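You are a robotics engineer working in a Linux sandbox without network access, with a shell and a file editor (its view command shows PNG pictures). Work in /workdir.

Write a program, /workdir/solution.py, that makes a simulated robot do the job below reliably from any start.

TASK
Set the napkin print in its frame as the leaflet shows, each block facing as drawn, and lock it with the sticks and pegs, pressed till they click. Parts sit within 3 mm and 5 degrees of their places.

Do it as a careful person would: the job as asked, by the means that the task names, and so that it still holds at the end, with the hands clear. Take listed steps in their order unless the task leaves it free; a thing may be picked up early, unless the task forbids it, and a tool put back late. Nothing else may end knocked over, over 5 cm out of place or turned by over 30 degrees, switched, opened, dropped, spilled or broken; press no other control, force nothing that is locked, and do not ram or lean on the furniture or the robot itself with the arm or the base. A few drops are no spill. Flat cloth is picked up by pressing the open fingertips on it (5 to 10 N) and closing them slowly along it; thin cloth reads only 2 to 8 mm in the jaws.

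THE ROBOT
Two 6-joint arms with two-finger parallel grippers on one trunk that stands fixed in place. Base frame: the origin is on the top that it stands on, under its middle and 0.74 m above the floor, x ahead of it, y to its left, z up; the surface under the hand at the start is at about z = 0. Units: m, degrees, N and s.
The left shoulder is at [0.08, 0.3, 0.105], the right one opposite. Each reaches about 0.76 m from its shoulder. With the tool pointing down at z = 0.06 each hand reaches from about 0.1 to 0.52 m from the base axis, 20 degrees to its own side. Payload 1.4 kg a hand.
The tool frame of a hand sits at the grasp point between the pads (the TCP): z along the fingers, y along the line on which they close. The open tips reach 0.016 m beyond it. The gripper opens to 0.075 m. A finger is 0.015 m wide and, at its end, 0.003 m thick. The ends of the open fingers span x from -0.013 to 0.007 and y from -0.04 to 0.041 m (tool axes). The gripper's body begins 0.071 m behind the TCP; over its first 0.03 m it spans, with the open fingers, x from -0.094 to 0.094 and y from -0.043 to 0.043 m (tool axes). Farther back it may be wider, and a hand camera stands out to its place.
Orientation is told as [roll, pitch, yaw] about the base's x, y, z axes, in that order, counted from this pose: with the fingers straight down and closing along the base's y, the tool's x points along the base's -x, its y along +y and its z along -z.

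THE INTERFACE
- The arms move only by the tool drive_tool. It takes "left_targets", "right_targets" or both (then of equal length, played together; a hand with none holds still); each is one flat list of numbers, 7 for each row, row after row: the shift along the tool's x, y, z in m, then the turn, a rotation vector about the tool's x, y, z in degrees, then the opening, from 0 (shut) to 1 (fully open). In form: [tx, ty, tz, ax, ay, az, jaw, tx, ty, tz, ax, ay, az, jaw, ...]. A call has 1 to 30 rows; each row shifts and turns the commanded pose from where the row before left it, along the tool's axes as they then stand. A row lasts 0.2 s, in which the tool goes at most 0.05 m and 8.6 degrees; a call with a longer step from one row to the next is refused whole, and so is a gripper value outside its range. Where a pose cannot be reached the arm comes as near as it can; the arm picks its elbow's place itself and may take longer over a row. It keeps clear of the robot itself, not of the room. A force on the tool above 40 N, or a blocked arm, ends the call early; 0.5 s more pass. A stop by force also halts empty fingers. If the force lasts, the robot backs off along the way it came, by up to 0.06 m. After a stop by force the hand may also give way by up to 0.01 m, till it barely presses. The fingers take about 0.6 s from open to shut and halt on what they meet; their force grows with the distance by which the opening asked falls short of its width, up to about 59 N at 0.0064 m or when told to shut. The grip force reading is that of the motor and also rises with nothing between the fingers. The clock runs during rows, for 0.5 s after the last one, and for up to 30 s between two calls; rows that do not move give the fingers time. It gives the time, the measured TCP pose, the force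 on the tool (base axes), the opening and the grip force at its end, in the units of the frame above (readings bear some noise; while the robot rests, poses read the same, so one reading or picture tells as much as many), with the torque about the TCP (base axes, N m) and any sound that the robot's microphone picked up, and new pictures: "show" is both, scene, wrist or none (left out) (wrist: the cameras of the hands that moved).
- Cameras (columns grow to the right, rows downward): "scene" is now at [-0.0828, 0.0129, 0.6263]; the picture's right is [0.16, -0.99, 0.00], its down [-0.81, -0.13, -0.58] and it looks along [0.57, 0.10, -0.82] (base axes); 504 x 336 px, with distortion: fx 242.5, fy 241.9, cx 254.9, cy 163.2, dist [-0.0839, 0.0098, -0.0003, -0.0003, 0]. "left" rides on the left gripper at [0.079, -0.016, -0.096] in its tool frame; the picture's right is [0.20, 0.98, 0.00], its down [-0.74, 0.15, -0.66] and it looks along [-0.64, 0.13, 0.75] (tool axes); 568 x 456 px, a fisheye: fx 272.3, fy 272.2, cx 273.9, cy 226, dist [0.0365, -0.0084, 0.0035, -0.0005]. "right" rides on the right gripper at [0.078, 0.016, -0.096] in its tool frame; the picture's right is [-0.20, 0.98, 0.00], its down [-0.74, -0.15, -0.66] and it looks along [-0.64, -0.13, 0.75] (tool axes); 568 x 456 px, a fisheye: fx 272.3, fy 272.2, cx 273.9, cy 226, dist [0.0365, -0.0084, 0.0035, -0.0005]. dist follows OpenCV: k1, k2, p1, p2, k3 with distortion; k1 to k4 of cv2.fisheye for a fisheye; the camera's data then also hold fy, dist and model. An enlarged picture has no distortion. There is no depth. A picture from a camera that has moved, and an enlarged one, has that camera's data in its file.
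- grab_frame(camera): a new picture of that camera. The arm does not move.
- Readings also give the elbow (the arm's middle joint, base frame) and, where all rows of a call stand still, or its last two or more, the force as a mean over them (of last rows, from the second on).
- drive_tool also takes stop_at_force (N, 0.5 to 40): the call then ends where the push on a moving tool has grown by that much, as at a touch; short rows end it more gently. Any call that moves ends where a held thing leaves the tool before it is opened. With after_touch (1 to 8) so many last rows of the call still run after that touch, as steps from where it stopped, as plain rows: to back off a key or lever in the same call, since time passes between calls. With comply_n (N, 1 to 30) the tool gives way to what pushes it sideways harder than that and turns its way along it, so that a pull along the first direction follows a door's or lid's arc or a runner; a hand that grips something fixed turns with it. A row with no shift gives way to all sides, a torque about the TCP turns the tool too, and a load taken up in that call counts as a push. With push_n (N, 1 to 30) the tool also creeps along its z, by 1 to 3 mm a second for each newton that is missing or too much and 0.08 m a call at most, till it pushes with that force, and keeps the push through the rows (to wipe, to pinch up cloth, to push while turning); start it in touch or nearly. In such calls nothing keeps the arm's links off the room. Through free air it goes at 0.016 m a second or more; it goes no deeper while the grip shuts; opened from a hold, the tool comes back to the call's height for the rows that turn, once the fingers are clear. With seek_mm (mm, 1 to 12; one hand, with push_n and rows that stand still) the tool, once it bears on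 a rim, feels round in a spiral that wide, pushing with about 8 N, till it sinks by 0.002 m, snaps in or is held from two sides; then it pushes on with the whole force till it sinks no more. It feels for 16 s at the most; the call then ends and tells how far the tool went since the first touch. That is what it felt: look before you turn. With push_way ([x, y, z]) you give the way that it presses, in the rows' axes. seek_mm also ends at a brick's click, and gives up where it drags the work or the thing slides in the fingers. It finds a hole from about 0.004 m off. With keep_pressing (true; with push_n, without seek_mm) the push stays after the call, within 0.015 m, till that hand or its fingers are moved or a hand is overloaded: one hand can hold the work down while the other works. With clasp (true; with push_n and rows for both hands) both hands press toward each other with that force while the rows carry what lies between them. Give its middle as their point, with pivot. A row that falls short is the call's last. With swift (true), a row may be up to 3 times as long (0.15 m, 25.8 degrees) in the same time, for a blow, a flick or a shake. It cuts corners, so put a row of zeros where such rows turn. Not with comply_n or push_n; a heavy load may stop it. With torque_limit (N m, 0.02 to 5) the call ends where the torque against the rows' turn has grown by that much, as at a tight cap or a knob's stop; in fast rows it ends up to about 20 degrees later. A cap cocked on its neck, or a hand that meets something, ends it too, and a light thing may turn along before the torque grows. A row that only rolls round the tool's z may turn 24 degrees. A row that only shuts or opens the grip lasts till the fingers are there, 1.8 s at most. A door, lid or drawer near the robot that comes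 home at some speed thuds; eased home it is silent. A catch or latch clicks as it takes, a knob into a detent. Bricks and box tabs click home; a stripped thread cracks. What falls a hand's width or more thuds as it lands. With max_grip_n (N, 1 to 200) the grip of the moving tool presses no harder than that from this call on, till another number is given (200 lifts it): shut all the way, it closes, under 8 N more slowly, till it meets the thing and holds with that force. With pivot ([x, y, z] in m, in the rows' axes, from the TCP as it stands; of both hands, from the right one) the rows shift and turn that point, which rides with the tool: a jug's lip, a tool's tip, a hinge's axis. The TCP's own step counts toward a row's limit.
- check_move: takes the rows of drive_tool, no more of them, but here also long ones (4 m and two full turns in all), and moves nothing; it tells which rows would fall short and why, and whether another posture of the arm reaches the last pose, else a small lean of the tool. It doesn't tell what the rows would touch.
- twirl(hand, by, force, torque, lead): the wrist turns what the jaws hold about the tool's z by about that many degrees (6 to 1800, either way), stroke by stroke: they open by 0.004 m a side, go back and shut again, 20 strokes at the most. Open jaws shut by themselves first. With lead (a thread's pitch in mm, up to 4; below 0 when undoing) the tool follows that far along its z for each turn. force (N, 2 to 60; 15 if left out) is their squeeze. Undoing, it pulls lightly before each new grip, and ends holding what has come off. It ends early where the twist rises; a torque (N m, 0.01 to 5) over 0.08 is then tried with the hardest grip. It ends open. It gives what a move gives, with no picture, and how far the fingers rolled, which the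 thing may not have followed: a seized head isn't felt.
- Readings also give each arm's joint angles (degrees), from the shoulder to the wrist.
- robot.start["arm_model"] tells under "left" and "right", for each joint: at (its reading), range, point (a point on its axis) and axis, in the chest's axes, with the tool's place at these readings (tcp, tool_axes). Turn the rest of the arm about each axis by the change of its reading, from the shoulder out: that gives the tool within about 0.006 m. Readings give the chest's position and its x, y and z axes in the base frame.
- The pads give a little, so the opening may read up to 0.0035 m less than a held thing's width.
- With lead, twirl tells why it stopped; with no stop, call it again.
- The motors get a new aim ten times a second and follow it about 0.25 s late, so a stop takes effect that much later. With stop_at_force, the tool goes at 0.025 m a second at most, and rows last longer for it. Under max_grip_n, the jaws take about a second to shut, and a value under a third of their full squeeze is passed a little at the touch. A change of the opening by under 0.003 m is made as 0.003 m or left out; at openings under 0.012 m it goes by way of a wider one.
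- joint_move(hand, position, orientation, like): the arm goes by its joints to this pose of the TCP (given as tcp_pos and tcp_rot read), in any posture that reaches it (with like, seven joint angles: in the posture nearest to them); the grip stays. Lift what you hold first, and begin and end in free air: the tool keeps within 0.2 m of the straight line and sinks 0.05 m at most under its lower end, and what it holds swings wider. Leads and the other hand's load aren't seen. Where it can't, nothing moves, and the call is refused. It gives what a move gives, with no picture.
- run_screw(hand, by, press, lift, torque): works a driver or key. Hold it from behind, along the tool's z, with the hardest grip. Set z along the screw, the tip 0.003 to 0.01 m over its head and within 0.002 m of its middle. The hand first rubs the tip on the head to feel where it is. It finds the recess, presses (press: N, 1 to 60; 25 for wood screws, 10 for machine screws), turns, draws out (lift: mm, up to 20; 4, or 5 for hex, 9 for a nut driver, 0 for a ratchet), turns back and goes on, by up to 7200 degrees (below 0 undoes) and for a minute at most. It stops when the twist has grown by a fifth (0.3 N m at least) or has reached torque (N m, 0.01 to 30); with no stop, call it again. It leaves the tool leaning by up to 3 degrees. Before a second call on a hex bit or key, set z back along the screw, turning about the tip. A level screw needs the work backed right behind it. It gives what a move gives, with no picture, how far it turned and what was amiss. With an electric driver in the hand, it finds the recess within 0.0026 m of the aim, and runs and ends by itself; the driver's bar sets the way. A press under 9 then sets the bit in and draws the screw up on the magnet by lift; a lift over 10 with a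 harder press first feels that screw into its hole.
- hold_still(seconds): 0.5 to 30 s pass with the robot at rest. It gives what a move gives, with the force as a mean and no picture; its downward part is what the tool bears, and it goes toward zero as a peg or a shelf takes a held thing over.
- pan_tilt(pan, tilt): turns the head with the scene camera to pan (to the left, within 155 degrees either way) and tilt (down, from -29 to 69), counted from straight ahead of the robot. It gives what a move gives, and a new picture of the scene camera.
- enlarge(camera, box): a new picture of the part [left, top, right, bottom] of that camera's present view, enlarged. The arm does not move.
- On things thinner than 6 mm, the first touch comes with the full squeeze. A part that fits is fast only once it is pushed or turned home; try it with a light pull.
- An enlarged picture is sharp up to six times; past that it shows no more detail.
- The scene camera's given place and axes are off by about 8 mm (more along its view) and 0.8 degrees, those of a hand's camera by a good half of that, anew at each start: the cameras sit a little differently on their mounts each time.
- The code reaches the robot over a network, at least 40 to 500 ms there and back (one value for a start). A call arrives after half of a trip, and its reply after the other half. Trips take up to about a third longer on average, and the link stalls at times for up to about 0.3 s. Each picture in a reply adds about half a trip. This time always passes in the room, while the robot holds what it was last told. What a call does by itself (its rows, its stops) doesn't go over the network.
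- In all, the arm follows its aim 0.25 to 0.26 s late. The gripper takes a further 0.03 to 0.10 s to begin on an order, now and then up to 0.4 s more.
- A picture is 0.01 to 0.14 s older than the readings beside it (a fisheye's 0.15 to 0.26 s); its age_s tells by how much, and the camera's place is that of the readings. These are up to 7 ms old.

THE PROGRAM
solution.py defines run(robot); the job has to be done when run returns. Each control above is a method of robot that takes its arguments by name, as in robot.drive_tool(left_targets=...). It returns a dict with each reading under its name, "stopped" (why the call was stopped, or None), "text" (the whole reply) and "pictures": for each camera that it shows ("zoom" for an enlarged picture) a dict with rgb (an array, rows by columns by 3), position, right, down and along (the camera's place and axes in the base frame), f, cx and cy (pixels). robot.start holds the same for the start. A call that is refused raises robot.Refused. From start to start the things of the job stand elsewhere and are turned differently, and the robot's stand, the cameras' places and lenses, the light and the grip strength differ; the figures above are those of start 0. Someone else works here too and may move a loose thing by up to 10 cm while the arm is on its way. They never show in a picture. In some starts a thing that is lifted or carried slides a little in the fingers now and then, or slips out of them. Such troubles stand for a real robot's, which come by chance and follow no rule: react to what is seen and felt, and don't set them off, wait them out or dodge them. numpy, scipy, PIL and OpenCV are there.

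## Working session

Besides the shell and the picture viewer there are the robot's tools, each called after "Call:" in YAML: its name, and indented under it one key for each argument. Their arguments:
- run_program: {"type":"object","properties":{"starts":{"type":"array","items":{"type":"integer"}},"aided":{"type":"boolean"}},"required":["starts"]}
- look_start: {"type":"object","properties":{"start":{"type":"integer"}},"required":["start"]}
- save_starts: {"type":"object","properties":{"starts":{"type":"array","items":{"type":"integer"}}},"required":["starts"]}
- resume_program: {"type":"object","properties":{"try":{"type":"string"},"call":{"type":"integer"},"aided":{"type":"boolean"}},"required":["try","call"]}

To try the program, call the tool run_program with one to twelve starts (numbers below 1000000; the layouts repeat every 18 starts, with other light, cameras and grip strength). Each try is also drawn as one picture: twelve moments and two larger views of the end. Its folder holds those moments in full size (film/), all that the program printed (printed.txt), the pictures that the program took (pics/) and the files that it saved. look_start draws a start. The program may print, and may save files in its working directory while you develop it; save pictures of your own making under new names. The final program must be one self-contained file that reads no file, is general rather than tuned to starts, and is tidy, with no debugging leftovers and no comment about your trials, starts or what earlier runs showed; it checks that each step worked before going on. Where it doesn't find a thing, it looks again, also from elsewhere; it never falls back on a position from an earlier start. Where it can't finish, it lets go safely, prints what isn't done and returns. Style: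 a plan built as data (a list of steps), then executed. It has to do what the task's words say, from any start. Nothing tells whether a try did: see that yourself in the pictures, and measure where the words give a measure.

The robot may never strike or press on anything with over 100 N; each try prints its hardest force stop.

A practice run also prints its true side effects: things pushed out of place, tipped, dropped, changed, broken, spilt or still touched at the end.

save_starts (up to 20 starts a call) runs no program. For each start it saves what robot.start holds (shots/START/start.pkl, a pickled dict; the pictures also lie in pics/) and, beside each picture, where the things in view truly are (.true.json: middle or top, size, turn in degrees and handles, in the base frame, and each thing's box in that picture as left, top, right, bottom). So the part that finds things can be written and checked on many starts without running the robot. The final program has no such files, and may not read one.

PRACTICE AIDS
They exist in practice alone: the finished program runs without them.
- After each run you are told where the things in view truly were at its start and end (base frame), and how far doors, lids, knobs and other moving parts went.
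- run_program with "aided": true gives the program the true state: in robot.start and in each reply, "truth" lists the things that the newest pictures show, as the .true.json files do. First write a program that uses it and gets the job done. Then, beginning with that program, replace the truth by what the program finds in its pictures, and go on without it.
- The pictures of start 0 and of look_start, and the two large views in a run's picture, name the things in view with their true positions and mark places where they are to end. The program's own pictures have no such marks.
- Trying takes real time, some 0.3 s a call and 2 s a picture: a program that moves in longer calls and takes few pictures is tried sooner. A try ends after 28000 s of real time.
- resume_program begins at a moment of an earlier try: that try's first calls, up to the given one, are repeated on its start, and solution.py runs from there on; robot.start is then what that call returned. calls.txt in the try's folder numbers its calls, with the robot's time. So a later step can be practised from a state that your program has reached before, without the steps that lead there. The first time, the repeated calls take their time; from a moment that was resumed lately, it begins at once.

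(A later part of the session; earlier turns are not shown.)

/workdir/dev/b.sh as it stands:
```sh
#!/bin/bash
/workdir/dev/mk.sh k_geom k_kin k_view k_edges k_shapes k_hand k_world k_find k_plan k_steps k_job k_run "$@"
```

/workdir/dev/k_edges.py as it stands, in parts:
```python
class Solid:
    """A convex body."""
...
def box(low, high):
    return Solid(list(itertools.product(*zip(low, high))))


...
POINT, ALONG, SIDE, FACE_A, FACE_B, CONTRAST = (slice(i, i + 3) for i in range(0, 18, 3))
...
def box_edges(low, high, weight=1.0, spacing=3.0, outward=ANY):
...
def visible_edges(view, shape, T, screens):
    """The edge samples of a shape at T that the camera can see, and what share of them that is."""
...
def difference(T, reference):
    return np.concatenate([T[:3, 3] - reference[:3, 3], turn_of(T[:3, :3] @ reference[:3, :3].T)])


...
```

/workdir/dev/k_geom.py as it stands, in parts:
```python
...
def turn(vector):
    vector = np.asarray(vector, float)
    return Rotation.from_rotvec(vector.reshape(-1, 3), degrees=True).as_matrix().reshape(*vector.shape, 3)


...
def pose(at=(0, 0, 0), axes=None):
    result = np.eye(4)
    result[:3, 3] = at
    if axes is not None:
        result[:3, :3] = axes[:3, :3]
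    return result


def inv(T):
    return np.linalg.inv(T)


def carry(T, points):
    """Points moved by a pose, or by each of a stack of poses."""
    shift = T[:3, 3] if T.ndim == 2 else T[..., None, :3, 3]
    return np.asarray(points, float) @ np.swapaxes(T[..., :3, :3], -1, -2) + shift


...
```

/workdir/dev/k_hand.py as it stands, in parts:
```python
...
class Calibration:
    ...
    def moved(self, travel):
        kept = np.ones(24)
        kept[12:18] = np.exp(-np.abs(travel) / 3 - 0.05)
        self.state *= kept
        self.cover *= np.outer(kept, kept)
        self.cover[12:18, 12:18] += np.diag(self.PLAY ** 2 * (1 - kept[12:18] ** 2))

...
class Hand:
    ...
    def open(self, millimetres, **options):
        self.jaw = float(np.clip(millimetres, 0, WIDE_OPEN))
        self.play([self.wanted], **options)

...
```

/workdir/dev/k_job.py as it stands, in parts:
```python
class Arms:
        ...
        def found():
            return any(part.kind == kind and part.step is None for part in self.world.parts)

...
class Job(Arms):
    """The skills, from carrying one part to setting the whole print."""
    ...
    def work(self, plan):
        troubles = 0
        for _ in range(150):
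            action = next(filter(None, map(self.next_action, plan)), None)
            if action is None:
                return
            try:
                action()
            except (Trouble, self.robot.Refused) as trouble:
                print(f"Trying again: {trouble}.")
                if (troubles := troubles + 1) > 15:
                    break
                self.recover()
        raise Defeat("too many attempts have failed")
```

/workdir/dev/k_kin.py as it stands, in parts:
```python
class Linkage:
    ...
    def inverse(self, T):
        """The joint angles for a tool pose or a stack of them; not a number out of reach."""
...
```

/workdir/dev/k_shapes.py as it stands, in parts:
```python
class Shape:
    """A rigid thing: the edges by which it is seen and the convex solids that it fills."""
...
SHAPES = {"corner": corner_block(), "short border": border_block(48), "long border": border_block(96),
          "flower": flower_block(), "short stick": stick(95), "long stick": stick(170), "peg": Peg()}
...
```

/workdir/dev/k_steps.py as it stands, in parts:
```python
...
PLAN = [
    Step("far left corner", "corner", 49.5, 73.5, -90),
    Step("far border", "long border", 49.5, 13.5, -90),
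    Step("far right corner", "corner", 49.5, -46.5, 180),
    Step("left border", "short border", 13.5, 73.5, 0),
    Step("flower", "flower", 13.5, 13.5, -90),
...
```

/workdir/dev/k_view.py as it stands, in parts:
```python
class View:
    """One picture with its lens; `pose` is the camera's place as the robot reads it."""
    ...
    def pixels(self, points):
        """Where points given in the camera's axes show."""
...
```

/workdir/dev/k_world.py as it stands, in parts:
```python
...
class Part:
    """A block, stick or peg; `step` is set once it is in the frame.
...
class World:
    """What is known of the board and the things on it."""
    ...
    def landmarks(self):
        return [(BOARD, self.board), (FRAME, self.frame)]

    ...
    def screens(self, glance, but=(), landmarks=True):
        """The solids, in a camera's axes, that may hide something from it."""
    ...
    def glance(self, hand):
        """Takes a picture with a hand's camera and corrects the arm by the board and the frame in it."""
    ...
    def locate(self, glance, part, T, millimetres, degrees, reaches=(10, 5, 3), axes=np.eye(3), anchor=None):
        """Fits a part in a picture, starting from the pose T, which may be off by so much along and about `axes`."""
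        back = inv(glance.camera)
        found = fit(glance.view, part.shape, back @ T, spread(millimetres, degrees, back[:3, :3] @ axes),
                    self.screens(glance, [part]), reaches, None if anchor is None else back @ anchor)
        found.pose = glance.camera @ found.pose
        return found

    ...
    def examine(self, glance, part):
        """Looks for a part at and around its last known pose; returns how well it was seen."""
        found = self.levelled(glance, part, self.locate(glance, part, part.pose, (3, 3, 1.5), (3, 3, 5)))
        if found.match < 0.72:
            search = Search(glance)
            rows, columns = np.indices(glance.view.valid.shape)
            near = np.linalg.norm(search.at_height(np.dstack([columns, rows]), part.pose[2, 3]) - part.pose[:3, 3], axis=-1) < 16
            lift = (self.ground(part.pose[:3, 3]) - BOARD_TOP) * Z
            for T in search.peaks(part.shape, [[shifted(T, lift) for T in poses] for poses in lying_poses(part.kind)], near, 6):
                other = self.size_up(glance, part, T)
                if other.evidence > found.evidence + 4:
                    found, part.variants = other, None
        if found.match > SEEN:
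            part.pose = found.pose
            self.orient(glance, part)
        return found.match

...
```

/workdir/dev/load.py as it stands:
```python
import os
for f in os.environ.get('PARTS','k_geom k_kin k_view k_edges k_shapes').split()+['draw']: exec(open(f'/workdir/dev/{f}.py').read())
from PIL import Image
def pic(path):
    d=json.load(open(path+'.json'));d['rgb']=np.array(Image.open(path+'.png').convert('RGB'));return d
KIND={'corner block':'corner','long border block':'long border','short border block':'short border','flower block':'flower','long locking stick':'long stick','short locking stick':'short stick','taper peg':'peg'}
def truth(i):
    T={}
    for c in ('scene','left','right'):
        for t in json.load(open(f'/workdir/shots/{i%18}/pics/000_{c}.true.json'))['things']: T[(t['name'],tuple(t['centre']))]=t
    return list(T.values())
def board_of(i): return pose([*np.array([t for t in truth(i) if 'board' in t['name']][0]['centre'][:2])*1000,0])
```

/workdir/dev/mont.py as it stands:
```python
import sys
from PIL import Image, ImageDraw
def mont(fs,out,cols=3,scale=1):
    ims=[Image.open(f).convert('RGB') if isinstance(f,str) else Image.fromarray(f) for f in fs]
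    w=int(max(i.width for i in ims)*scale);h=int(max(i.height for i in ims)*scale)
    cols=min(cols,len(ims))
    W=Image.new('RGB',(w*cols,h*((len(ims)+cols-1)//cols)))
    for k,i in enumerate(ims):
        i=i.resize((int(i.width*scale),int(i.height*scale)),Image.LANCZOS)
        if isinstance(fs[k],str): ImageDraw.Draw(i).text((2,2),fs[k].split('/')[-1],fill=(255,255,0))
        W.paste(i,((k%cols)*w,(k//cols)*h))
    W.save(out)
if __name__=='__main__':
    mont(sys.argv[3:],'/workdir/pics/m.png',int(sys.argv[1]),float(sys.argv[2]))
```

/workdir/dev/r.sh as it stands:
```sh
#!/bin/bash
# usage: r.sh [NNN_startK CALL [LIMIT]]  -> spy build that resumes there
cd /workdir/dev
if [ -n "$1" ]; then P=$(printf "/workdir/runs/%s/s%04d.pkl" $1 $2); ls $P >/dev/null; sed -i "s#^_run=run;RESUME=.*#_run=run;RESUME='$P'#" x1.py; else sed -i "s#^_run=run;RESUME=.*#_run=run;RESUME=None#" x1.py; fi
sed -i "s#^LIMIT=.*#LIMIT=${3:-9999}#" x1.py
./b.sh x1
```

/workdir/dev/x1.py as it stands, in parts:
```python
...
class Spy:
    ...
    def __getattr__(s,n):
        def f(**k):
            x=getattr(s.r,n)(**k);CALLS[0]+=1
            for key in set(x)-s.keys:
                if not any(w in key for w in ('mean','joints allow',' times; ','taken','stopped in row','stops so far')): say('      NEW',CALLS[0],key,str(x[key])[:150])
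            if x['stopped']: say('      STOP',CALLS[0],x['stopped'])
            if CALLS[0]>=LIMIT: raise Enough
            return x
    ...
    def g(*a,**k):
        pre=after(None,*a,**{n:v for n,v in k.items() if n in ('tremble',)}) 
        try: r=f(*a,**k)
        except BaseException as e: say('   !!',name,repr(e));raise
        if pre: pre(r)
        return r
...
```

View /workdir/pics/m.png

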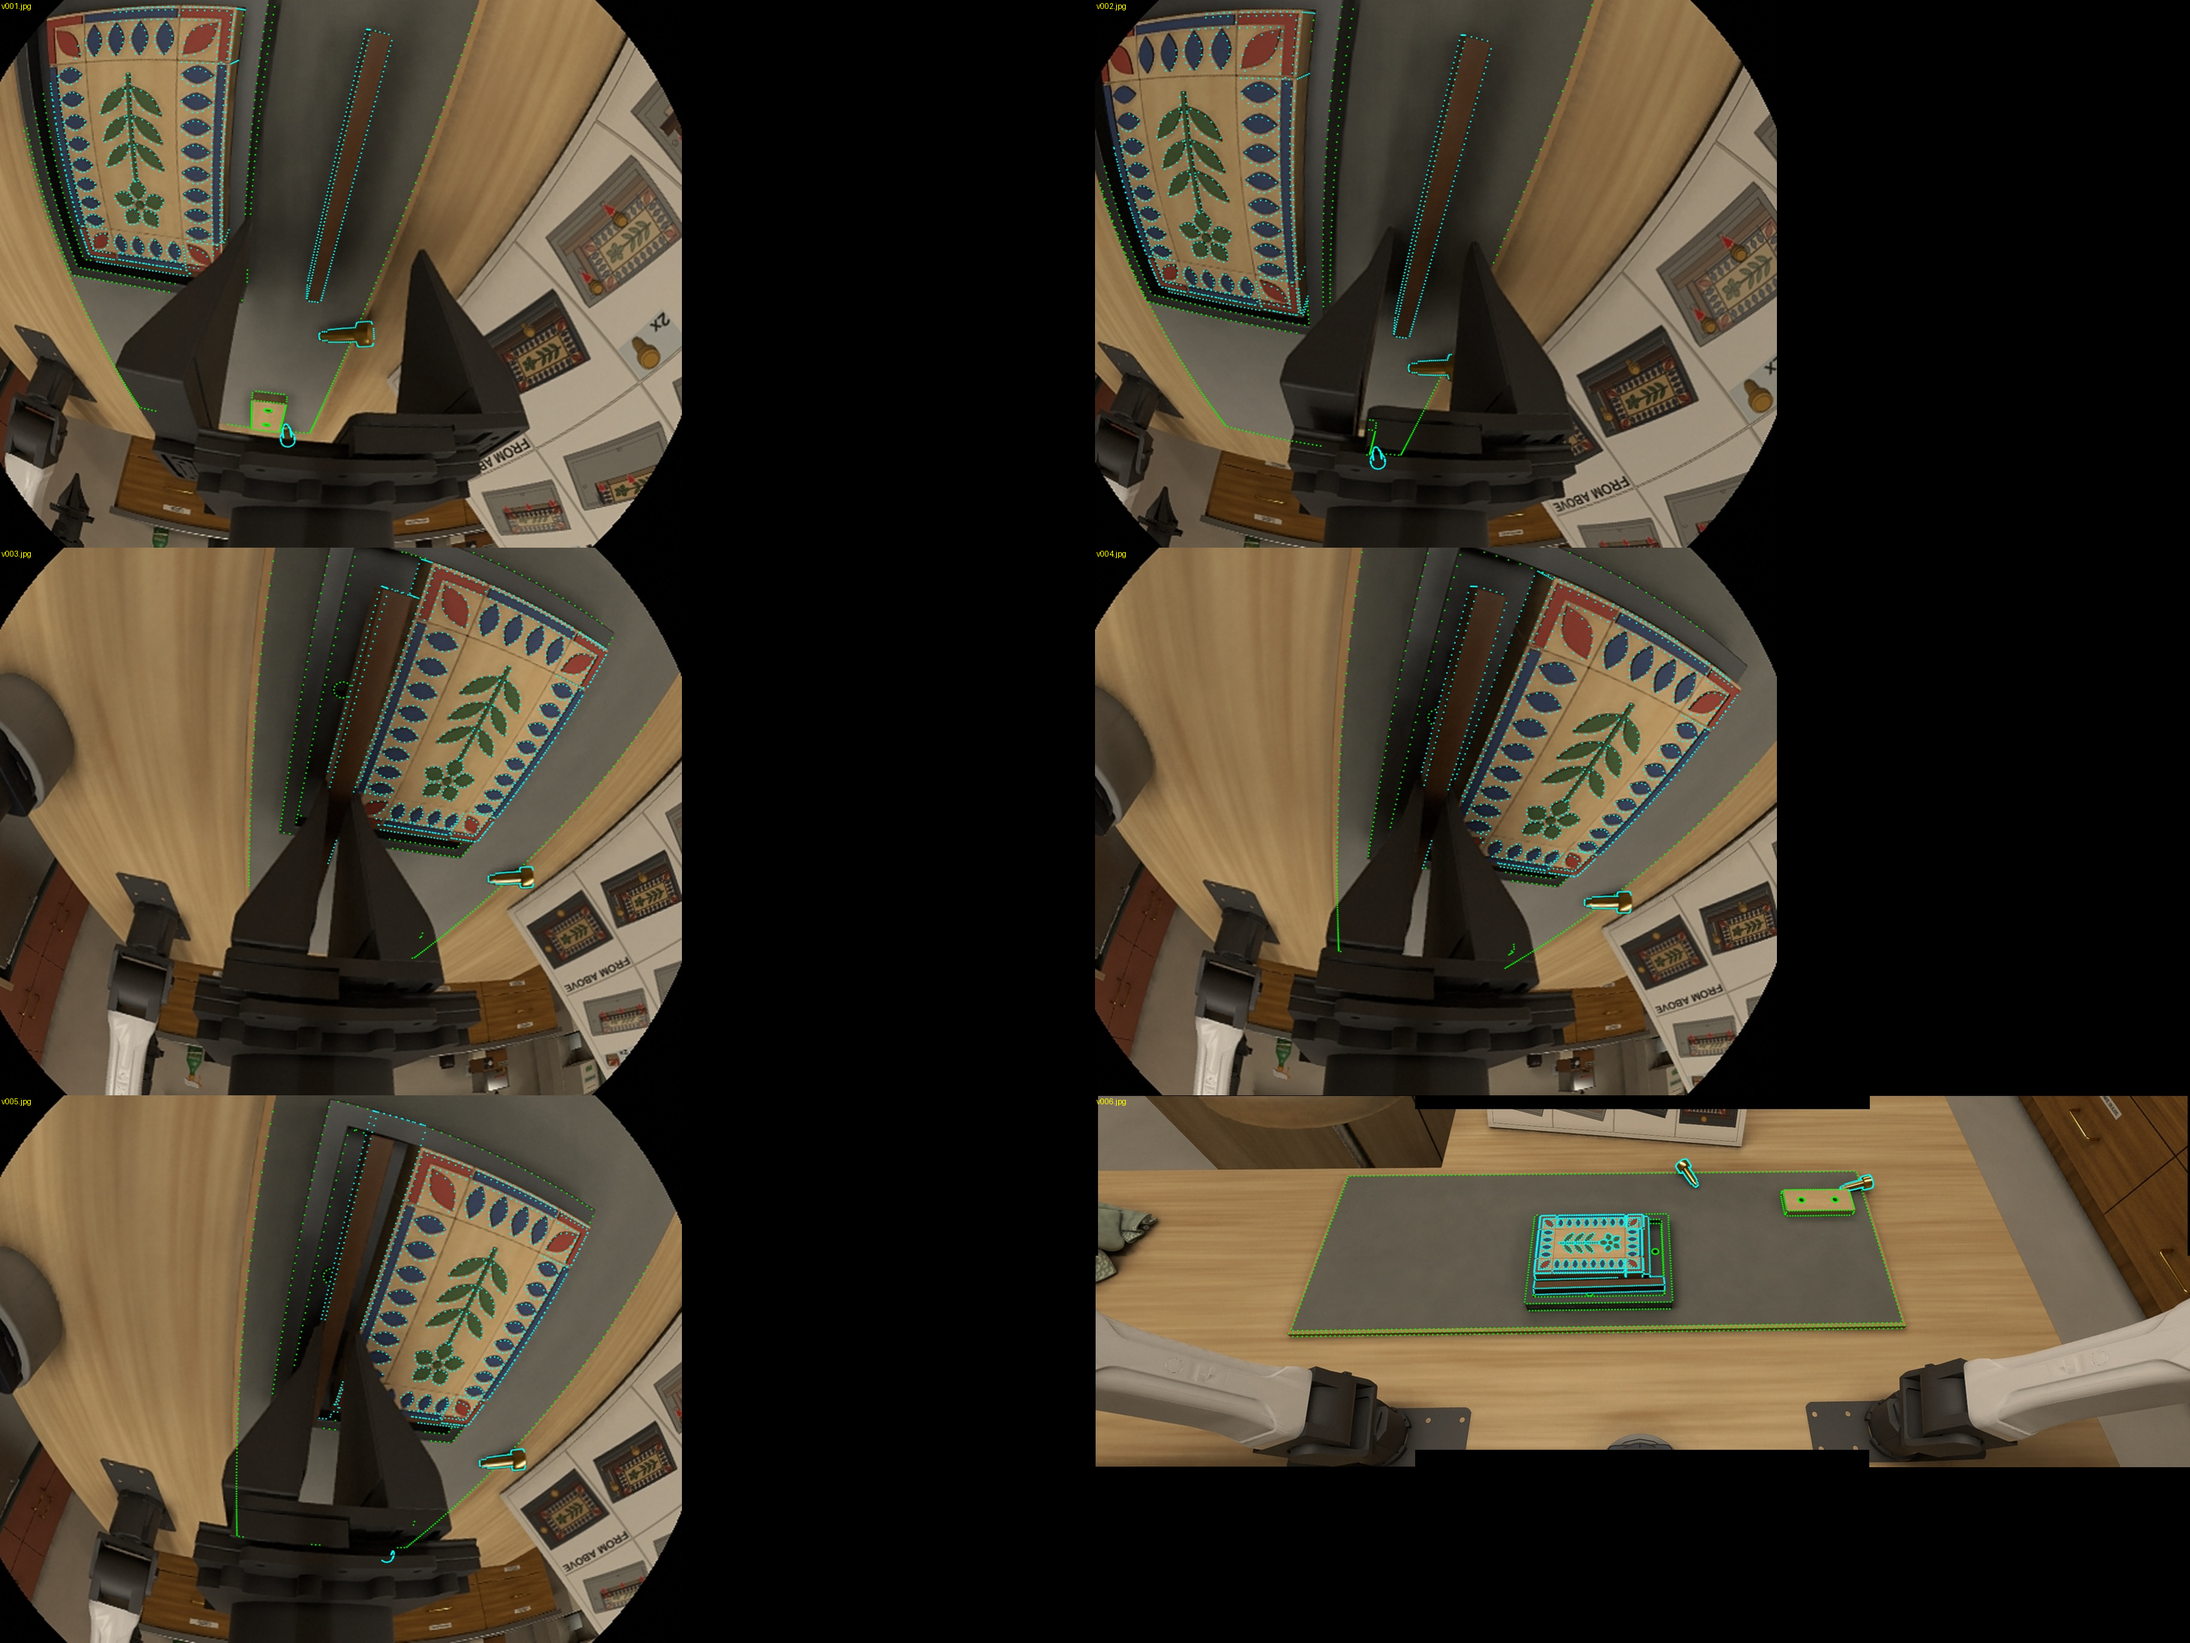

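```bash
cd /workdir; ls runs/016_start144/pics | head -16; cat > dev/rp.py <<'E'
"""offline replay: J=state(run,call); g=seen(J,run,picname,width)"""
import os,pickle,json,glob
os.environ['PARTS']='k_geom k_kin k_view k_edges k_shapes k_hand k_world k_find k_plan k_steps k_job'
exec(open('/workdir/dev/load.py').read())
np.set_printoptions(suppress=True,precision=1,linewidth=170)
class Fake:
    class Refused(Exception): pass
    def __init__(s,start): s.start=start;s.next=None
    def grab_frame(s,camera): return {'pictures':{camera:s.next}}
    def check_move(s,**k): return {'text':''}
def state(run,call):
    d=pickle.load(open(f'/workdir/runs/{run}/s{call:04d}.pkl','rb'));J=Job(Fake(d['link']))
    W=J.world=World(d['board']);W.robot=[Solid(c) for c in d['robot']];W.leaflet=Solid(d['leaflet'])
    W.parts=[Part(**{**p,'step':None if p['step'] is None else PLAN[p['step']]}) for _,p in d['parts']];J.busy=None if d['busy'] is None else J.hands[d['busy']]
    for h,x in zip(J.hands,d['hands']):
        h.nominal=h.mount;h.calibration.state,h.calibration.cover=x.pop('state'),x.pop('cover');h.__dict__.update(x)
    return J
def seen(J,path,width):
    p=pic(path);h=J.hands['right' in os.path.basename(path)];q=h.linkage.inverse(View(p).pose@inv(h.nominal))
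    h.calibration.moved(q-h.joints);h.joints=q;h.width=width;J.robot.next=p
    return J.world.glance(h)
def show(W,g,name,k=2):
    im=cv2.resize(g.view.rgb,None,fx=k,fy=k,interpolation=cv2.INTER_CUBIC);back=inv(g.camera)
    items=[(s,T,(0,255,0),W.screens(g,landmarks=False)) for s,T in W.landmarks()]+[(p.shape,p.pose,(0,255,255),W.screens(g,[p])) for p in W.parts]
    for shape,T,col,sc in items:
        rows,_=visible_edges(g.view,shape,back@T,sc)
        for u in g.view.pixels(carry(back@T,rows[:,POINT])): cv2.circle(im,tuple(np.rint(((u+.5)*k-.5)*16).astype(int)),12,col,-1,cv2.LINE_AA,4)
    cv2.imwrite(name,im[...,::-1])
E
grep -n "grab" runs/016_start144/calls.txt | tail -6
```

```text
381_right.json
381_right.png
389_left.json
389_left.png
392_left.json
392_left.png
398_left.json
398_left.png
402_left.json
402_left.png
407_left.json
407_left.png
410_scene.json
410_scene.png
411_zoom.json
411_zoom.png
337:337 729.6 s grab_frame
344:344 749.9 s grab_frame
347:347 755.6 s grab_frame
353:353 771.0 s grab_frame
357:357 779.2 s grab_frame
361:361 787.2 s grab_frame
```

```bash
cd /workdir; cat > /tmp/s1.py <<'E'
exec(open('/workdir/dev/rp.py').read())
R='016_start144';D=f'/workdir/runs/{R}/pics/'
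def stk(length,c):
    half=np.array([length/2,5,9]);return Shape([box_edges(-half,half,1,2.5,c)],[box(-half,half)],"brown",np.outer(np.linspace(-0.48,0.48,20),length*X))
J=state(R,337);W=J.world;p=[q for q in W.parts if q.kind=='long stick'][0];P0=p.pose
gs=[(seen(J,D+'389_left',75),P0),(seen(J,D+'392_left',34),P0)]
g=seen(J,D+'407_left',14);gs.append((g,W.frame@pose((-46,0,18.9),turn(91*Z))))
J2=state('013_start144',337);p2=[q for q in W.parts if q.kind=='short stick'][0]
for c in ((-0.3,0.4,1),(-1,1,0.3),(-1,0.6,0.6),(-1,1,0),(-0.8,0.8,0.5),(-1,0,1),(0,0,0)):
    SHAPES['long stick']=stk(170,c);SHAPES['short stick']=stk(95,c);o=[]
    for (g,T),w in zip(gs,(75,34,14)):
        g.hand.width=w;f=W.locate(g,p,T,(3,3,1.5),(3,3,5));o.append((round(f.match,2),difference(f.pose,T)))
    print(c,*o)
for nm,pts in (('407_left',[(310,60),(297,60),(322,62),(285,140),(272,140)]),):
    im=pic(D+nm)['rgb']
    for x,y in pts: print(x,y,im[y-2:y+3,x-1:x+2].mean((0,1)))
E
python /tmp/s1.py
```

```text
(-0.3, 0.4, 1) (0.83, array([ 0.7,  0.6,  0.2, -0.1, -0.4,  0. ])) (0.7, array([ 1. ,  0.7, -0.7, -0.7, -3.2, -0.3])) (0.62, array([-0.8,  1.3, -0.8, -0.1,  0.3,  0.1]))
(-1, 1, 0.3) (0.82, array([ 1.1,  0.7, -1. , -0.9, -2.9, -0.2])) (0.78, array([ 1.2,  0.6, -1.4, -1.2, -3.5, -0.3])) (0.73, array([-0.8,  1. , -0.5, -1.4,  0.6, -0. ]))
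(-1, 0.6, 0.6) (0.93, array([ 1.2,  0.7, -1.3, -1.1, -3.5, -0.2])) (0.91, array([ 1.2,  0.6, -1.7, -1.4, -3.8, -0.3])) (0.87, array([-0.7,  0.9, -0.5, -1.2,  0.9,  0.2]))
(-1, 1, 0) (0.67, array([ 1.1,  0.5, -1.3, -1. , -3.1, -0.1])) (0.66, array([ 1.2,  0.5, -1.7, -1.3, -3.3, -0.2])) (0.69, array([-0.3,  0.7, -0.5, -2. , -1.5,  0. ]))
(-0.8, 0.8, 0.5) (0.85, array([ 1. ,  0.7, -0.7, -0.8, -2.3, -0.2])) (0.8, array([ 1.1,  0.7, -1.2, -1.1, -3.4, -0.3])) (0.71, array([-0.9,  1.1, -0.6, -1.2,  0.8, -0.1]))
(-1, 0, 1) (0.94, array([ 1.3,  0.6, -1.6, -1.2, -4.3, -0.2])) (0.93, array([ 1.3,  0.5, -2. , -1.5, -4.1, -0.3])) (0.92, array([-0.2,  0.8, -0.9, -2.1, -2.5,  0. ]))
(0, 0, 0) (0.91, array([ 0.6,  0.4, -1.1, -0.9, -1.1, -0. ])) (0.87, array([ 0.5,  0.3, -1.3, -1. , -0. , -0.1])) (0.96, array([-0.8, -0.2, -0.7, -1.7,  0.6, -0.2]))
310 60 [69.6 47.2 30.5]
297 60 [34.7 31.8 27.3]
322 62 [61.9 50.1 40.4]
285 140 [53.5 32.5 16.1]
272 140 [25.  24.1 21.9]
```

```bash
cd /workdir/dev; cat > ed.py <<'E'
def sub(f,a,b,n=1):
    f='/workdir/dev/'+f;s=open(f).read();assert s.count(a)>=1,(f,a);open(f,'w').write(s.replace(a,b) if n==0 else s.replace(a,b,n))
E
python - <<'E'
from ed import sub
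sub('k_shapes.py',"(-0.3, 0.4, 1)","(-1, 0.6, 0.6)")
sub('k_world.py',"if other.evidence > found.evidence + 4:","if other.evidence > found.evidence + 4 and other.match > found.match + 0.04:")
sub('k_job.py',"""        troubles = 0
""","""        troubles = collections.Counter()
""")
sub('k_job.py',"""                if (troubles := troubles + 1) > 15:
""","""                troubles[str(trouble)] += 1
                if troubles.total() > 20 or troubles[str(trouble)] > 5:
""")
sub('x1.py',"'taken',","'taken','every row',")
E
./r.sh 013_start144 337
```

```text
(no output)
```

Call:
resume_program:
  try: "013_start144"
  call: 337

```text
start 144: the program ran to its end; ended at 2895 s after 1104 calls; force stops 0; side effects: none; picture: runs/017_start144/film.png
truly, at the start (base frame, m): corner block middle [0.203, 0.23, 0.021], turned -169.0 degrees; corner block middle [0.235, 0.28, 0.021], turned -90.0 degrees; corner block middle [0.294, 0.399, 0.021], turned -79.0 degrees; corner block middle [0.267, -0.129, 0.021], turned 76.0 degrees; long border block middle [0.43, 0.232, 0.021], turned 97.0 degrees; long border block middle [0.309, 0.296, 0.021], turned 103.0 degrees; short border block middle [0.244, -0.08, 0.021], turned -157.0 degrees; short border block middle [0.326, 0.215, 0.021], turned 23.0 degrees; flower block middle [0.309, -0.34, 0.021], turned -45.0 degrees; long locking stick middle [0.41, 0.05, 0.018], turned -90.0 degrees; short locking stick middle [0.437, -0.186, 0.018], turned -150.0 degrees; taper peg middle [0.42, -0.334, 0.017], turned 149.0 degrees; taper peg middle [0.445, -0.081, 0.017], turned -103.0 degrees; printing parts board middle [0.325, 0.05, 0.011], turned -90.0 degrees; printing frame middle [0.29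, 0.05, 0.019], turned -90.0 degrees; dress form middle [0.61, 0.52, 0.03], turned 80.0 degrees
truly, at the end (base frame, m): corner block middle [0.268, 0.004, 0.03], turned 90.0 degrees; corner block middle [0.34, 0.124, 0.03], turned -90.0 degrees; corner block middle [0.269, 0.124, 0.03], turned 0.0 degrees; corner block middle [0.34, 0.004, 0.03], turned 180.0 degrees; long border block middle [0.269, 0.064, 0.03], turned 90.0 degrees; long border block middle [0.34, 0.064, 0.03], turned -90.0 degrees; short border block middle [0.304, 0.124, 0.03], turned 0.0 degrees; short border block middle [0.304, 0.004, 0.03], turned 180.0 degrees; flower block middle [0.304, 0.064, 0.03], turned -90.0 degrees; long locking stick middle [0.253, 0.053, 0.045], turned -75.0 degrees; short locking stick middle [0.301, -0.013, 0.027], turned -180.0 degrees; taper peg middle [0.44, -0.327, 0.017], turned 171.0 degrees; taper peg middle [0.445, -0.081, 0.017], turned -103.0 degrees
Trying again: something is in the way of the right hand.
Trying again: no hand can take the long border.
Trying again: the long border is not where it was.
Trying again: no hand can take the long border.
Trying again: no hand can take the long border.
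Trying again: the grip on the long border reads 0.0 mm.
Trying again: the grip on the long border reads 0.0 mm.
Trying again: the long border is not where it was.
Trying again: no hand can take the long border.
Trying again: the grip on the long border reads 0.0 mm.
Trying again: the long border is not where it was.
Trying again: the long border is not where it was.
Trying again: the grip on the long border reads 0.0 mm.
Trying again: the long border is not where it was.
Trying again: the long border is not where it was.
Stopping, as too many attempts have failed. Not done: near border, near right corner, short stick, long stick, near peg, right peg.
calls 1441 cpu 1202
```

```bash
cd /workdir; cut -c1-170 runs/017_start144/log.txt | head -75
```

```text
FETCH long stick call 337 t 0.0 cpu 1
  pick long stick left cost 3.3 at [417.6  57.   18. ] lean 0 0 tip 16.0 to [-48.5   0.   18.9] final
      glance l 344 0.85 [-0.1 -0.2  1.1  0.  -0.1 -0.1]
    examine long stick 0.84 [ 1.2  0.5 -1.4 -1.1 -3.3 -0.2]  v001
        tremble 345 [ 0.23  0.01  0.17 -0.18 -0.1   0.09] [-1.2 -1.7 -0.9] q [ 39.  43.  63.  74.  90. -50.]
        tremble 346 [-0.23  0.2  -0.38  0.26 -0.05 -0.07] [1.2 1.1 0.1] q [ 39.  42.  63.  74.  90. -50.]
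        tremble 347 [ 0.02 -0.34  0.46 -0.33  0.07 -0.01] [-0.2  0.2  0.5] q [ 39.  42.  63.  74.  90. -50.]
      glance l 348 0.71 [ 0.9  1.   0.5 -0.1  0.   0.2]
    examine long stick 0.8 [ 0.2 -0.2 -1.6 -1.  -0.3 -0.4]  v002
        tremble 349 [ 0.03  0.04  0.11  0.11 -0.21 -0.15] [-1.2 -0.  -0.9] q [ 39.  42.  69.  68.  90. -51.]
        tremble 350 [-0.11  0.31 -0.5   0.31  0.21  0.2 ] [1.2 0.8 0. ] q [ 39.  42.  69.  68.  90. -51.]
        tremble 351 [ 0.14 -0.33  0.32 -0.21 -0.04 -0.15] [-0.7 -0.9  1. ] q [ 39.  42.  69.  68.  90. -51.]
        tremble 353 [-0.01  0.18 -0.1   0.01 -0.1   0.05] [-0.  -0.4 -0.5] q [ 55.  14.  97.  65.  85. -33.]
      glance l 354 0.82 [0.1 0.7 0.1 0.  0.1 0.1]
    grip 0.6 [-0.1 -0.2 -2.5  0.6  5.4  0.1] w 9.0 v003
        tremble 355 [ 0.    0.03  0.15 -0.06  0.23 -0.04] [ 0.3  0.8 -0.8] q [ 54.  10. 104.  58.  82. -34.]
      moved [ 0.4  0.4 -0.8  0.2 -0.2 -0. ]
        tremble 356 [ 0.04 -0.13 -0.1  -0.2  -0.12  0.18] [ 0.2 -1.4  1.1] q [ 54.  10. 104.  58.  82. -34.]
        tremble 357 [-0.05 -0.01  0.27 -0.05  0.03 -0.07] [-0.4  1.1 -1.2] q [ 54.  10. 104.  58.  82. -34.]
      moved [-0.4  1.1 -1.2  0.2  0.1 -0. ]
        tremble 358 [ 0.05 -0.02 -0.08 -0.01 -0.04  0.06] [-0.1 -0.7  0.4] q [ 54.  11. 108.  53.  82. -34.]
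      moved [-0.1 -0.7  0.4 -0.1 -0.  -0. ]
        tremble 359 [ 0.03 -0.    0.09 -0.02  0.05 -0.08] [-0.2  0.3 -0.4] q [ 54.  11. 108.  53.  82. -34.]
      moved [-0.2  0.3 -0.4  0.1 -0.  -0.1]
      glance l 360 0.7 [ 0.   0.7 -0.3  0.   0.2  0.1]
    grip 0.65 [ 0.2 -0.4 -1.   1.  -2.   0.1] w 9.0 v004
      moved [ 0.7 -0.1  2.4 -0.  -0.4 -0. ]
      height over 0.4 [ 0.8 -0.1]
      glance l 364 0.71 [-0.8  0.1  0.  -0.   0.2 -0. ]
    examine long stick 0.84 [ 1.4  1.6 -0.1 -0.  -0.1  0.6]  v005
    misfit long stick [-6.9  1.4 -0.1  0.6]
PUSH long stick (np.int64(0),) call 364
        tremble 366 [-0.07  0.07 -0.07  0.05  0.1   0.08] [0.5 0.3 0. ] q [ 62.   9. 108.  59. 100. -27.]
      glance l 367 0.62 [-0.3  0.6  0.4 -0.   0.2 -0. ]
        tremble 368 [ 0.04 -0.17  0.1   0.02 -0.01  0.07] [-0.5  0.3  0.4] q [ 62.  11. 112.  54. 100. -27.]
      bear [5.  0.1 0. ] tip off [ 2.5 -1.8  0.5] force [-4.5 -0.6 -0.5] 
      glance l 373 0.67 [0.4 1.1 0.5 0.  0.1 0.1]
    examine long stick 0.82 [ 0.6 -0.4 -0.  -0.4 -2.1 -0.5]  v006
    misfit long stick [ 0.6  1.  -0.1  2.2]
FETCH near peg call 373 t 807.3 cpu 3
  pick peg right cost 4.0 at [ 435.3 -328.3   17. ] lean 35 45 tip 16.5 to [-51.6  13.   26.4] final
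      glance r 379 0.79 [ 1.2 -2.3  2.  -0.2 -0.5 -0.3]
    examine peg 0.87 [-1.1  1.  -0.   0.   0.   0.9]  v007
        tremble 380 [-0.12 -0.63  1.08 -0.42 -0.01  0.05] [-2.3  0.4  0.3] q [-26.  48.  70.  84.  65.  47.]
        tremble 381 [-0.08  0.06 -0.23  0.2   0.01 -0.05] [ 0.1 -0.6  0.6] q [-27.  48.  70.  84.  65.  47.]
      glance r 382 0.81 [ 0.9  0.1  0.4 -0.  -0.2  0. ]
    examine peg 0.84 [-0.2 -0.1  0.   0.   0.   0. ]  v008
        tremble 383 [-0.05  0.14 -0.35  0.15  0.17 -0.16] [ 0.4 -1.   0. ] q [-25.  47.  76.  79.  64.  48.]
        tremble 386 [ 0.05  0.29  0.19 -0.35  0.42  0.4 ] [ 0.7 -0.3 -3.3] q [ 52.  23.  87.  61.  47. -81.]
      glance r 387 0.73 [ 2.3 -0.9 -1.1  0.  -0.  -0.2]
    grip 0.86 [ 1.1 -0.1  0.1 -0.2 -0.1  0.2] w 19.6 v009
        tremble 388 [-0.05  0.03 -0.23  0.07 -0.09 -0.13] [0.6 0.7 1. ] q [ 52.  23.  88.  60.  47. -81.]
        tremble 389 [-0.02 -0.03  0.11  0.24 -0.03 -0.18] [-0.7 -1.  -0.3] q [ 52.  23.  88.  60.  47. -81.]
        tremble 390 [ 0.02 -0.02 -0.31  0.19  0.12  0.07] [0.5 0.3 1.3] q [ 52.  23.  88.  60.  47. -81.]
        tremble 391 [-0.06  0.12  0.27 -0.07 -0.02 -0.07] [-0.2 -1.  -1.9] q [ 52.  23.  92.  55.  47. -80.]
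      moved [-0.3 -1.  -1.7 -0.2  0.2 -0. ]
        tremble 392 [ 0.16 -0.11  0.03 -0.2  -0.19 -0.08] [-1.   1.3  0.9] q [ 52.  23.  92.  55.  47. -80.]
      moved [-1.1  1.4  0.9  0.4 -0.1  0.3]
        tremble 393 [-0.14  0.15 -0.35  0.71  0.06 -0.15] [ 0.4 -1.3  0.4] q [ 52.  23.  92.  55.  47. -81.]
      moved [ 0.2 -1.2  0.4 -0.4  0.2 -0. ]
      glance r 394 0.61 [ 0.4 -0.1 -0.4 -0.  -0.1  0. ]
    grip 0.88 [-0.8 -0.2  0.5  0.1 -2.5 -0.1] w 19.6 v010
        tremble 395 [-0.09 -0.03  0.05  0.02 -0.24  0.21] [-0.3 -0.3  0.3] q [ 53.  23.  91.  56.  49. -79.]
      moved [-0.8 -0.1  0.4  0.   0.4 -0.2]
        tremble 396 [ 0.06  0.1   0.13 -0.11 -0.12 -0.18] [-0.7  0.2 -1.1] q [ 53.  23.  91.  56.  49. -80.]
      moved [-0.7  0.2 -1.   0.1  0.1  0.2]
        tremble 397 [-0.05 -0.27  0.08  0.12 -0.07  0.25] [-0.4 -0.7  1.4] q [ 53.  23.  91.  56.  49. -80.]
      moved [-0.4 -0.7  1.5 -0.   0.1 -0.2]
      moved [-1.5 -0.   5.8  0.1  0.   0. ]
      height over 6.3 [-1.5  0. ]
        tremble 399 [ 0.1   0.22 -0.1   0.54 -0.19 -0.18] [-2.  -0.7 -0.9] q [ 53.  24.  91.  56.  49. -80.]
      moved [-2.1 -0.7 -0.8 -0.3  0.5  0.3]
        tremble 400 [ 0.07 -0.03  0.23  0.19 -0.15  0.12] [-1.9 -1.1 -0.7] q [ 53.  24.  91.  56.  49. -80.]
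      moved [-1.9 -1.1 -0.7 -0.3  0.4 -0. ]
        tremble 401 [ 0.07 -0.23  0.19  0.13 -0.33  0.11] [-2.  -0.4  1.1] q [ 53.  24.  91.  56.  49. -80.]
```

```bash
cd /workdir; cut -c1-120 runs/017_start144/log.txt | sed -n '76,175p' | grep -v "moved" ; ls -la --time-style=full-iso runs/017_start144/v00[19].jpg runs/017_start144/film.png
```

```text
      height over 5.9 [-0.2  0.1]
        tremble 403 [ 0.04  0.4  -0.31  0.44 -0.17 -0.07] [-0.8  0.1 -1.1] q [ 53.  24.  90.  56.  49. -80.]
        tremble 404 [ 0.17 -0.34  0.5  -0.59  0.06  0.48] [-1.1  0.2 -0. ] q [ 53.  24.  90.  56.  49. -80.]
        tremble 405 [ 0.09  0.07 -0.35  0.61 -0.06 -0.21] [-1.  -0.1  1. ] q [ 53.  24.  90.  56.  49. -80.]
      height over 6.1 [0. 2.]
        tremble 407 [-0.08  0.06 -0.03 -0.23 -0.19  0.02] [0.7 0.8 0.1] q [ 54.  24.  91.  55.  49. -79.]
        tremble 408 [-0.   -0.11  0.09 -0.15  0.21  0.02] [ 0.6 -0.2  0. ] q [ 54.  24.  91.  55.  49. -79.]
      height over 6.5 [-0.6  2.8]
        tremble 410 [-0.2  -0.1  -0.07 -0.02 -0.   -0.1 ] [ 1.5 -0.1  1. ] q [ 53.  23.  92.  55.  49. -79.]
        tremble 411 [-0.07  0.17  0.2  -0.41  0.31  0.18] [ 1.4 -0.3 -2.3] q [ 53.  23.  92.  55.  49. -79.]
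        tremble 412 [ 0.03  0.01 -0.43  0.17  0.06 -0.58] [1.  1.4 1.8] q [ 53.  23.  92.  55.  49. -79.]
      height over 6.4 [-1.1  1.7]
        tremble 414 [-0.07 -0.06  0.12 -0.19 -0.12  0.1 ] [0.2 0.1 0. ] q [ 53.  23.  92.  56.  49. -80.]
      height over 6.4 [-1.3 -1. ]
        tremble 416 [ 0.21  0.11  0.06 -0.11 -0.02  0.41] [-1.5  0.5 -0.9] q [ 53.  23.  91.  56.  49. -80.]
        tremble 417 [ 0.04 -0.02  0.08  0.03 -0.25  0.19] [-1.2 -0.   0. ] q [ 53.  23.  91.  56.  49. -80.]
        tremble 418 [ 0.06 -0.15 -0.05  0.41 -0.08 -0.18] [-1.2 -0.6  1.1] q [ 53.  23.  91.  56.  49. -80.]
      height over 6.1 [-0.5 -1.9]
        tremble 420 [ 0.13  0.09 -0.02  0.78 -0.33  0.29] [-3.5 -1.7 -0.3] q [ 53.  24.  90.  56.  49. -80.]
        tremble 421 [ 0.15 -0.01  0.16  0.35 -0.39  0.24] [-3.2 -0.8 -0.2] q [ 53.  24.  90.  56.  49. -80.]
        tremble 422 [ 0.01  0.08  0.05  0.6  -0.53 -0.01] [-2.8 -1.2 -0.2] q [ 53.  24.  90.  56.  49. -80.]
   !! fetch Trouble('something is in the way of the right hand')
SURVEY 435 missing {'corner': 1, 'long border': 1, 'long stick': 1} placed 8 v011
FETCH near border call 435 t 942.6 cpu 19
SURVEY 444 missing {'corner': 1, 'long border': 1, 'long stick': 1} placed 7 v012
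SURVEY 461 missing {'corner': 1, 'long border': 1, 'long stick': 1} placed 7 v013
SURVEY 478 missing {'corner': 1, 'long border': 1, 'long stick': 1} placed 7 v014
      glance r 482 0.52 [ 1.  -1.8  0.2  0.5 -0.2 -0.1]
SURVEY 482 missing {'corner': 1, 'long border': 1} placed 7 v015
      glance r 485 0.78 [ 0.3 -0.3 -0.6  0.1  0.1  0.2]
SURVEY 485 missing {'corner': 1} placed 7 v016
FETCH near border call 485 t 1040.9 cpu 86
   !! fetch Trouble('no hand can take the long border')
SURVEY 495 missing {'corner': 1, 'long border': 1, 'long stick': 1} placed 7 v017
FETCH near border call 495 t 1053.0 cpu 98
SURVEY 504 missing {'corner': 1, 'long border': 1, 'long stick': 1} placed 7 v018
SURVEY 521 missing {'corner': 1, 'long border': 1, 'long stick': 1} placed 7 v019
SURVEY 538 missing {'corner': 1, 'long border': 1, 'long stick': 1} placed 7 v020
      glance r 542 0.55 [ 0.3 -1.9  0.1  0.3 -0.1 -0.1]
SURVEY 542 missing {'corner': 1, 'long border': 1, 'long stick': 1} placed 7 v021
      glance r 545 0.8 [ 0.7  0.1 -0.4  0.  -0.   0.2]
SURVEY 545 missing {'long border': 1, 'long stick': 1} placed 7 v022
      glance r 549 0.79 [-0.9  1.1 -0.6  0.2  0.3  0.3]
SURVEY 549 missing {'long border': 1, 'long stick': 1} placed 7 v023
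      glance r 553 0.55 [ 0.9 -1.1  1.1  0.1 -0.2 -0.1]
SURVEY 553 missing {} placed 7 v024
FETCH near border call 553 t 1171.0 cpu 169
      glance r 556 0.54 [ 0.3 -0.1  0.6  0.1  0.   0.1]
    examine long border 0.24 [0. 0. 0. 0. 0. 0.]  v025
FETCH near border call 556 t 1181.6 cpu 172
      NEW 557 right hand would fall short row 19, 20 (row 19: the arm would meet the robot's body; short by 0.009 m and 
  barred right [143.4 154.8  31.9] [ 92.  39.  75.  46. 119.  -1.]
FETCH near border call 557 t 1181.6 cpu 172
      NEW 558 right hand would fall short row 12, 14, 15, 16, 17, 18, 19, 20 (row 12: the arm would meet the other arm; 
  pick long border right cost 7.8 at [153.9 194.6  17. ] lean 32 15 tip 13.2 to [ -40.  -165.    11.6] stage
      NEW 560 right hand out of reach, approached as far as the arm can row 15 (row 15: the arm would meet the robot's b
      glance r 561 0.67 [-0.6  0.1  0.1  0.1  0.2 -0.3]
    examine long border 0.37 [0. 0. 0. 0. 0. 0.]  v026
   !! pick Trouble('the long border is not where it was')
   !! fetch Trouble('the long border is not where it was')
SURVEY 572 missing {'corner': 1, 'long border': 1, 'long stick': 1} placed 7 v027
FETCH near border call 572 t 1201.9 cpu 188
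SURVEY 581 missing {'corner': 1, 'long border': 1, 'long stick': 1} placed 7 v028
SURVEY 598 missing {'corner': 1, 'long border': 1, 'long stick': 1} placed 7 v029
SURVEY 615 missing {'corner': 1, 'long border': 1, 'long stick': 1} placed 7 v030
      glance r 619 0.55 [ 0.1 -1.9  0.6  0.3 -0.2 -0.3]
SURVEY 619 missing {'corner': 1, 'long border': 1, 'long stick': 1} placed 7 v031
      glance r 622 0.79 [ 0.5  0.3 -0.2 -0.1 -0.   0.3]
SURVEY 622 missing {'corner': 1, 'long stick': 1} placed 7 v032
FETCH near border call 622 t 1293.8 cpu 250
   !! fetch Trouble('no hand can take the long border')
SURVEY 632 missing {'corner': 1, 'long border': 1, 'long stick': 1} placed 7 v033
FETCH near border call 632 t 1306.6 cpu 266
SURVEY 641 missing {'corner': 1, 'long border': 1, 'long stick': 1} placed 7 v034
SURVEY 658 missing {'corner': 1, 'long border': 1, 'long stick': 1} placed 7 v035
SURVEY 675 missing {'corner': 1, 'long border': 1, 'long stick': 1} placed 7 v036
      glance r 679 0.56 [-0.  -1.6 -0.   0.2 -0.1 -0.2]
SURVEY 679 missing {'corner': 1, 'long border': 1, 'long stick': 1} placed 7 v037
-rw-r--r-- 1 agent agent 1493472 1970-01-01 00:00:00.000000000 +0000 runs/017_start144/film.png
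-rw-r--r-- 1 agent agent  273709 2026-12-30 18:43:10.708320843 +0000 runs/017_start144/v001.jpg
-rw-r--r-- 1 agent agent  249624 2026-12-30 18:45:08.948325830 +0000 runs/017_start144/v009.jpg
```

```bash
cd /workdir; python dev/mont.py 2 0.8 runs/017_start144/v00[6-9].jpg runs/017_start144/v01[01].jpg
```

```text
(no output)
```

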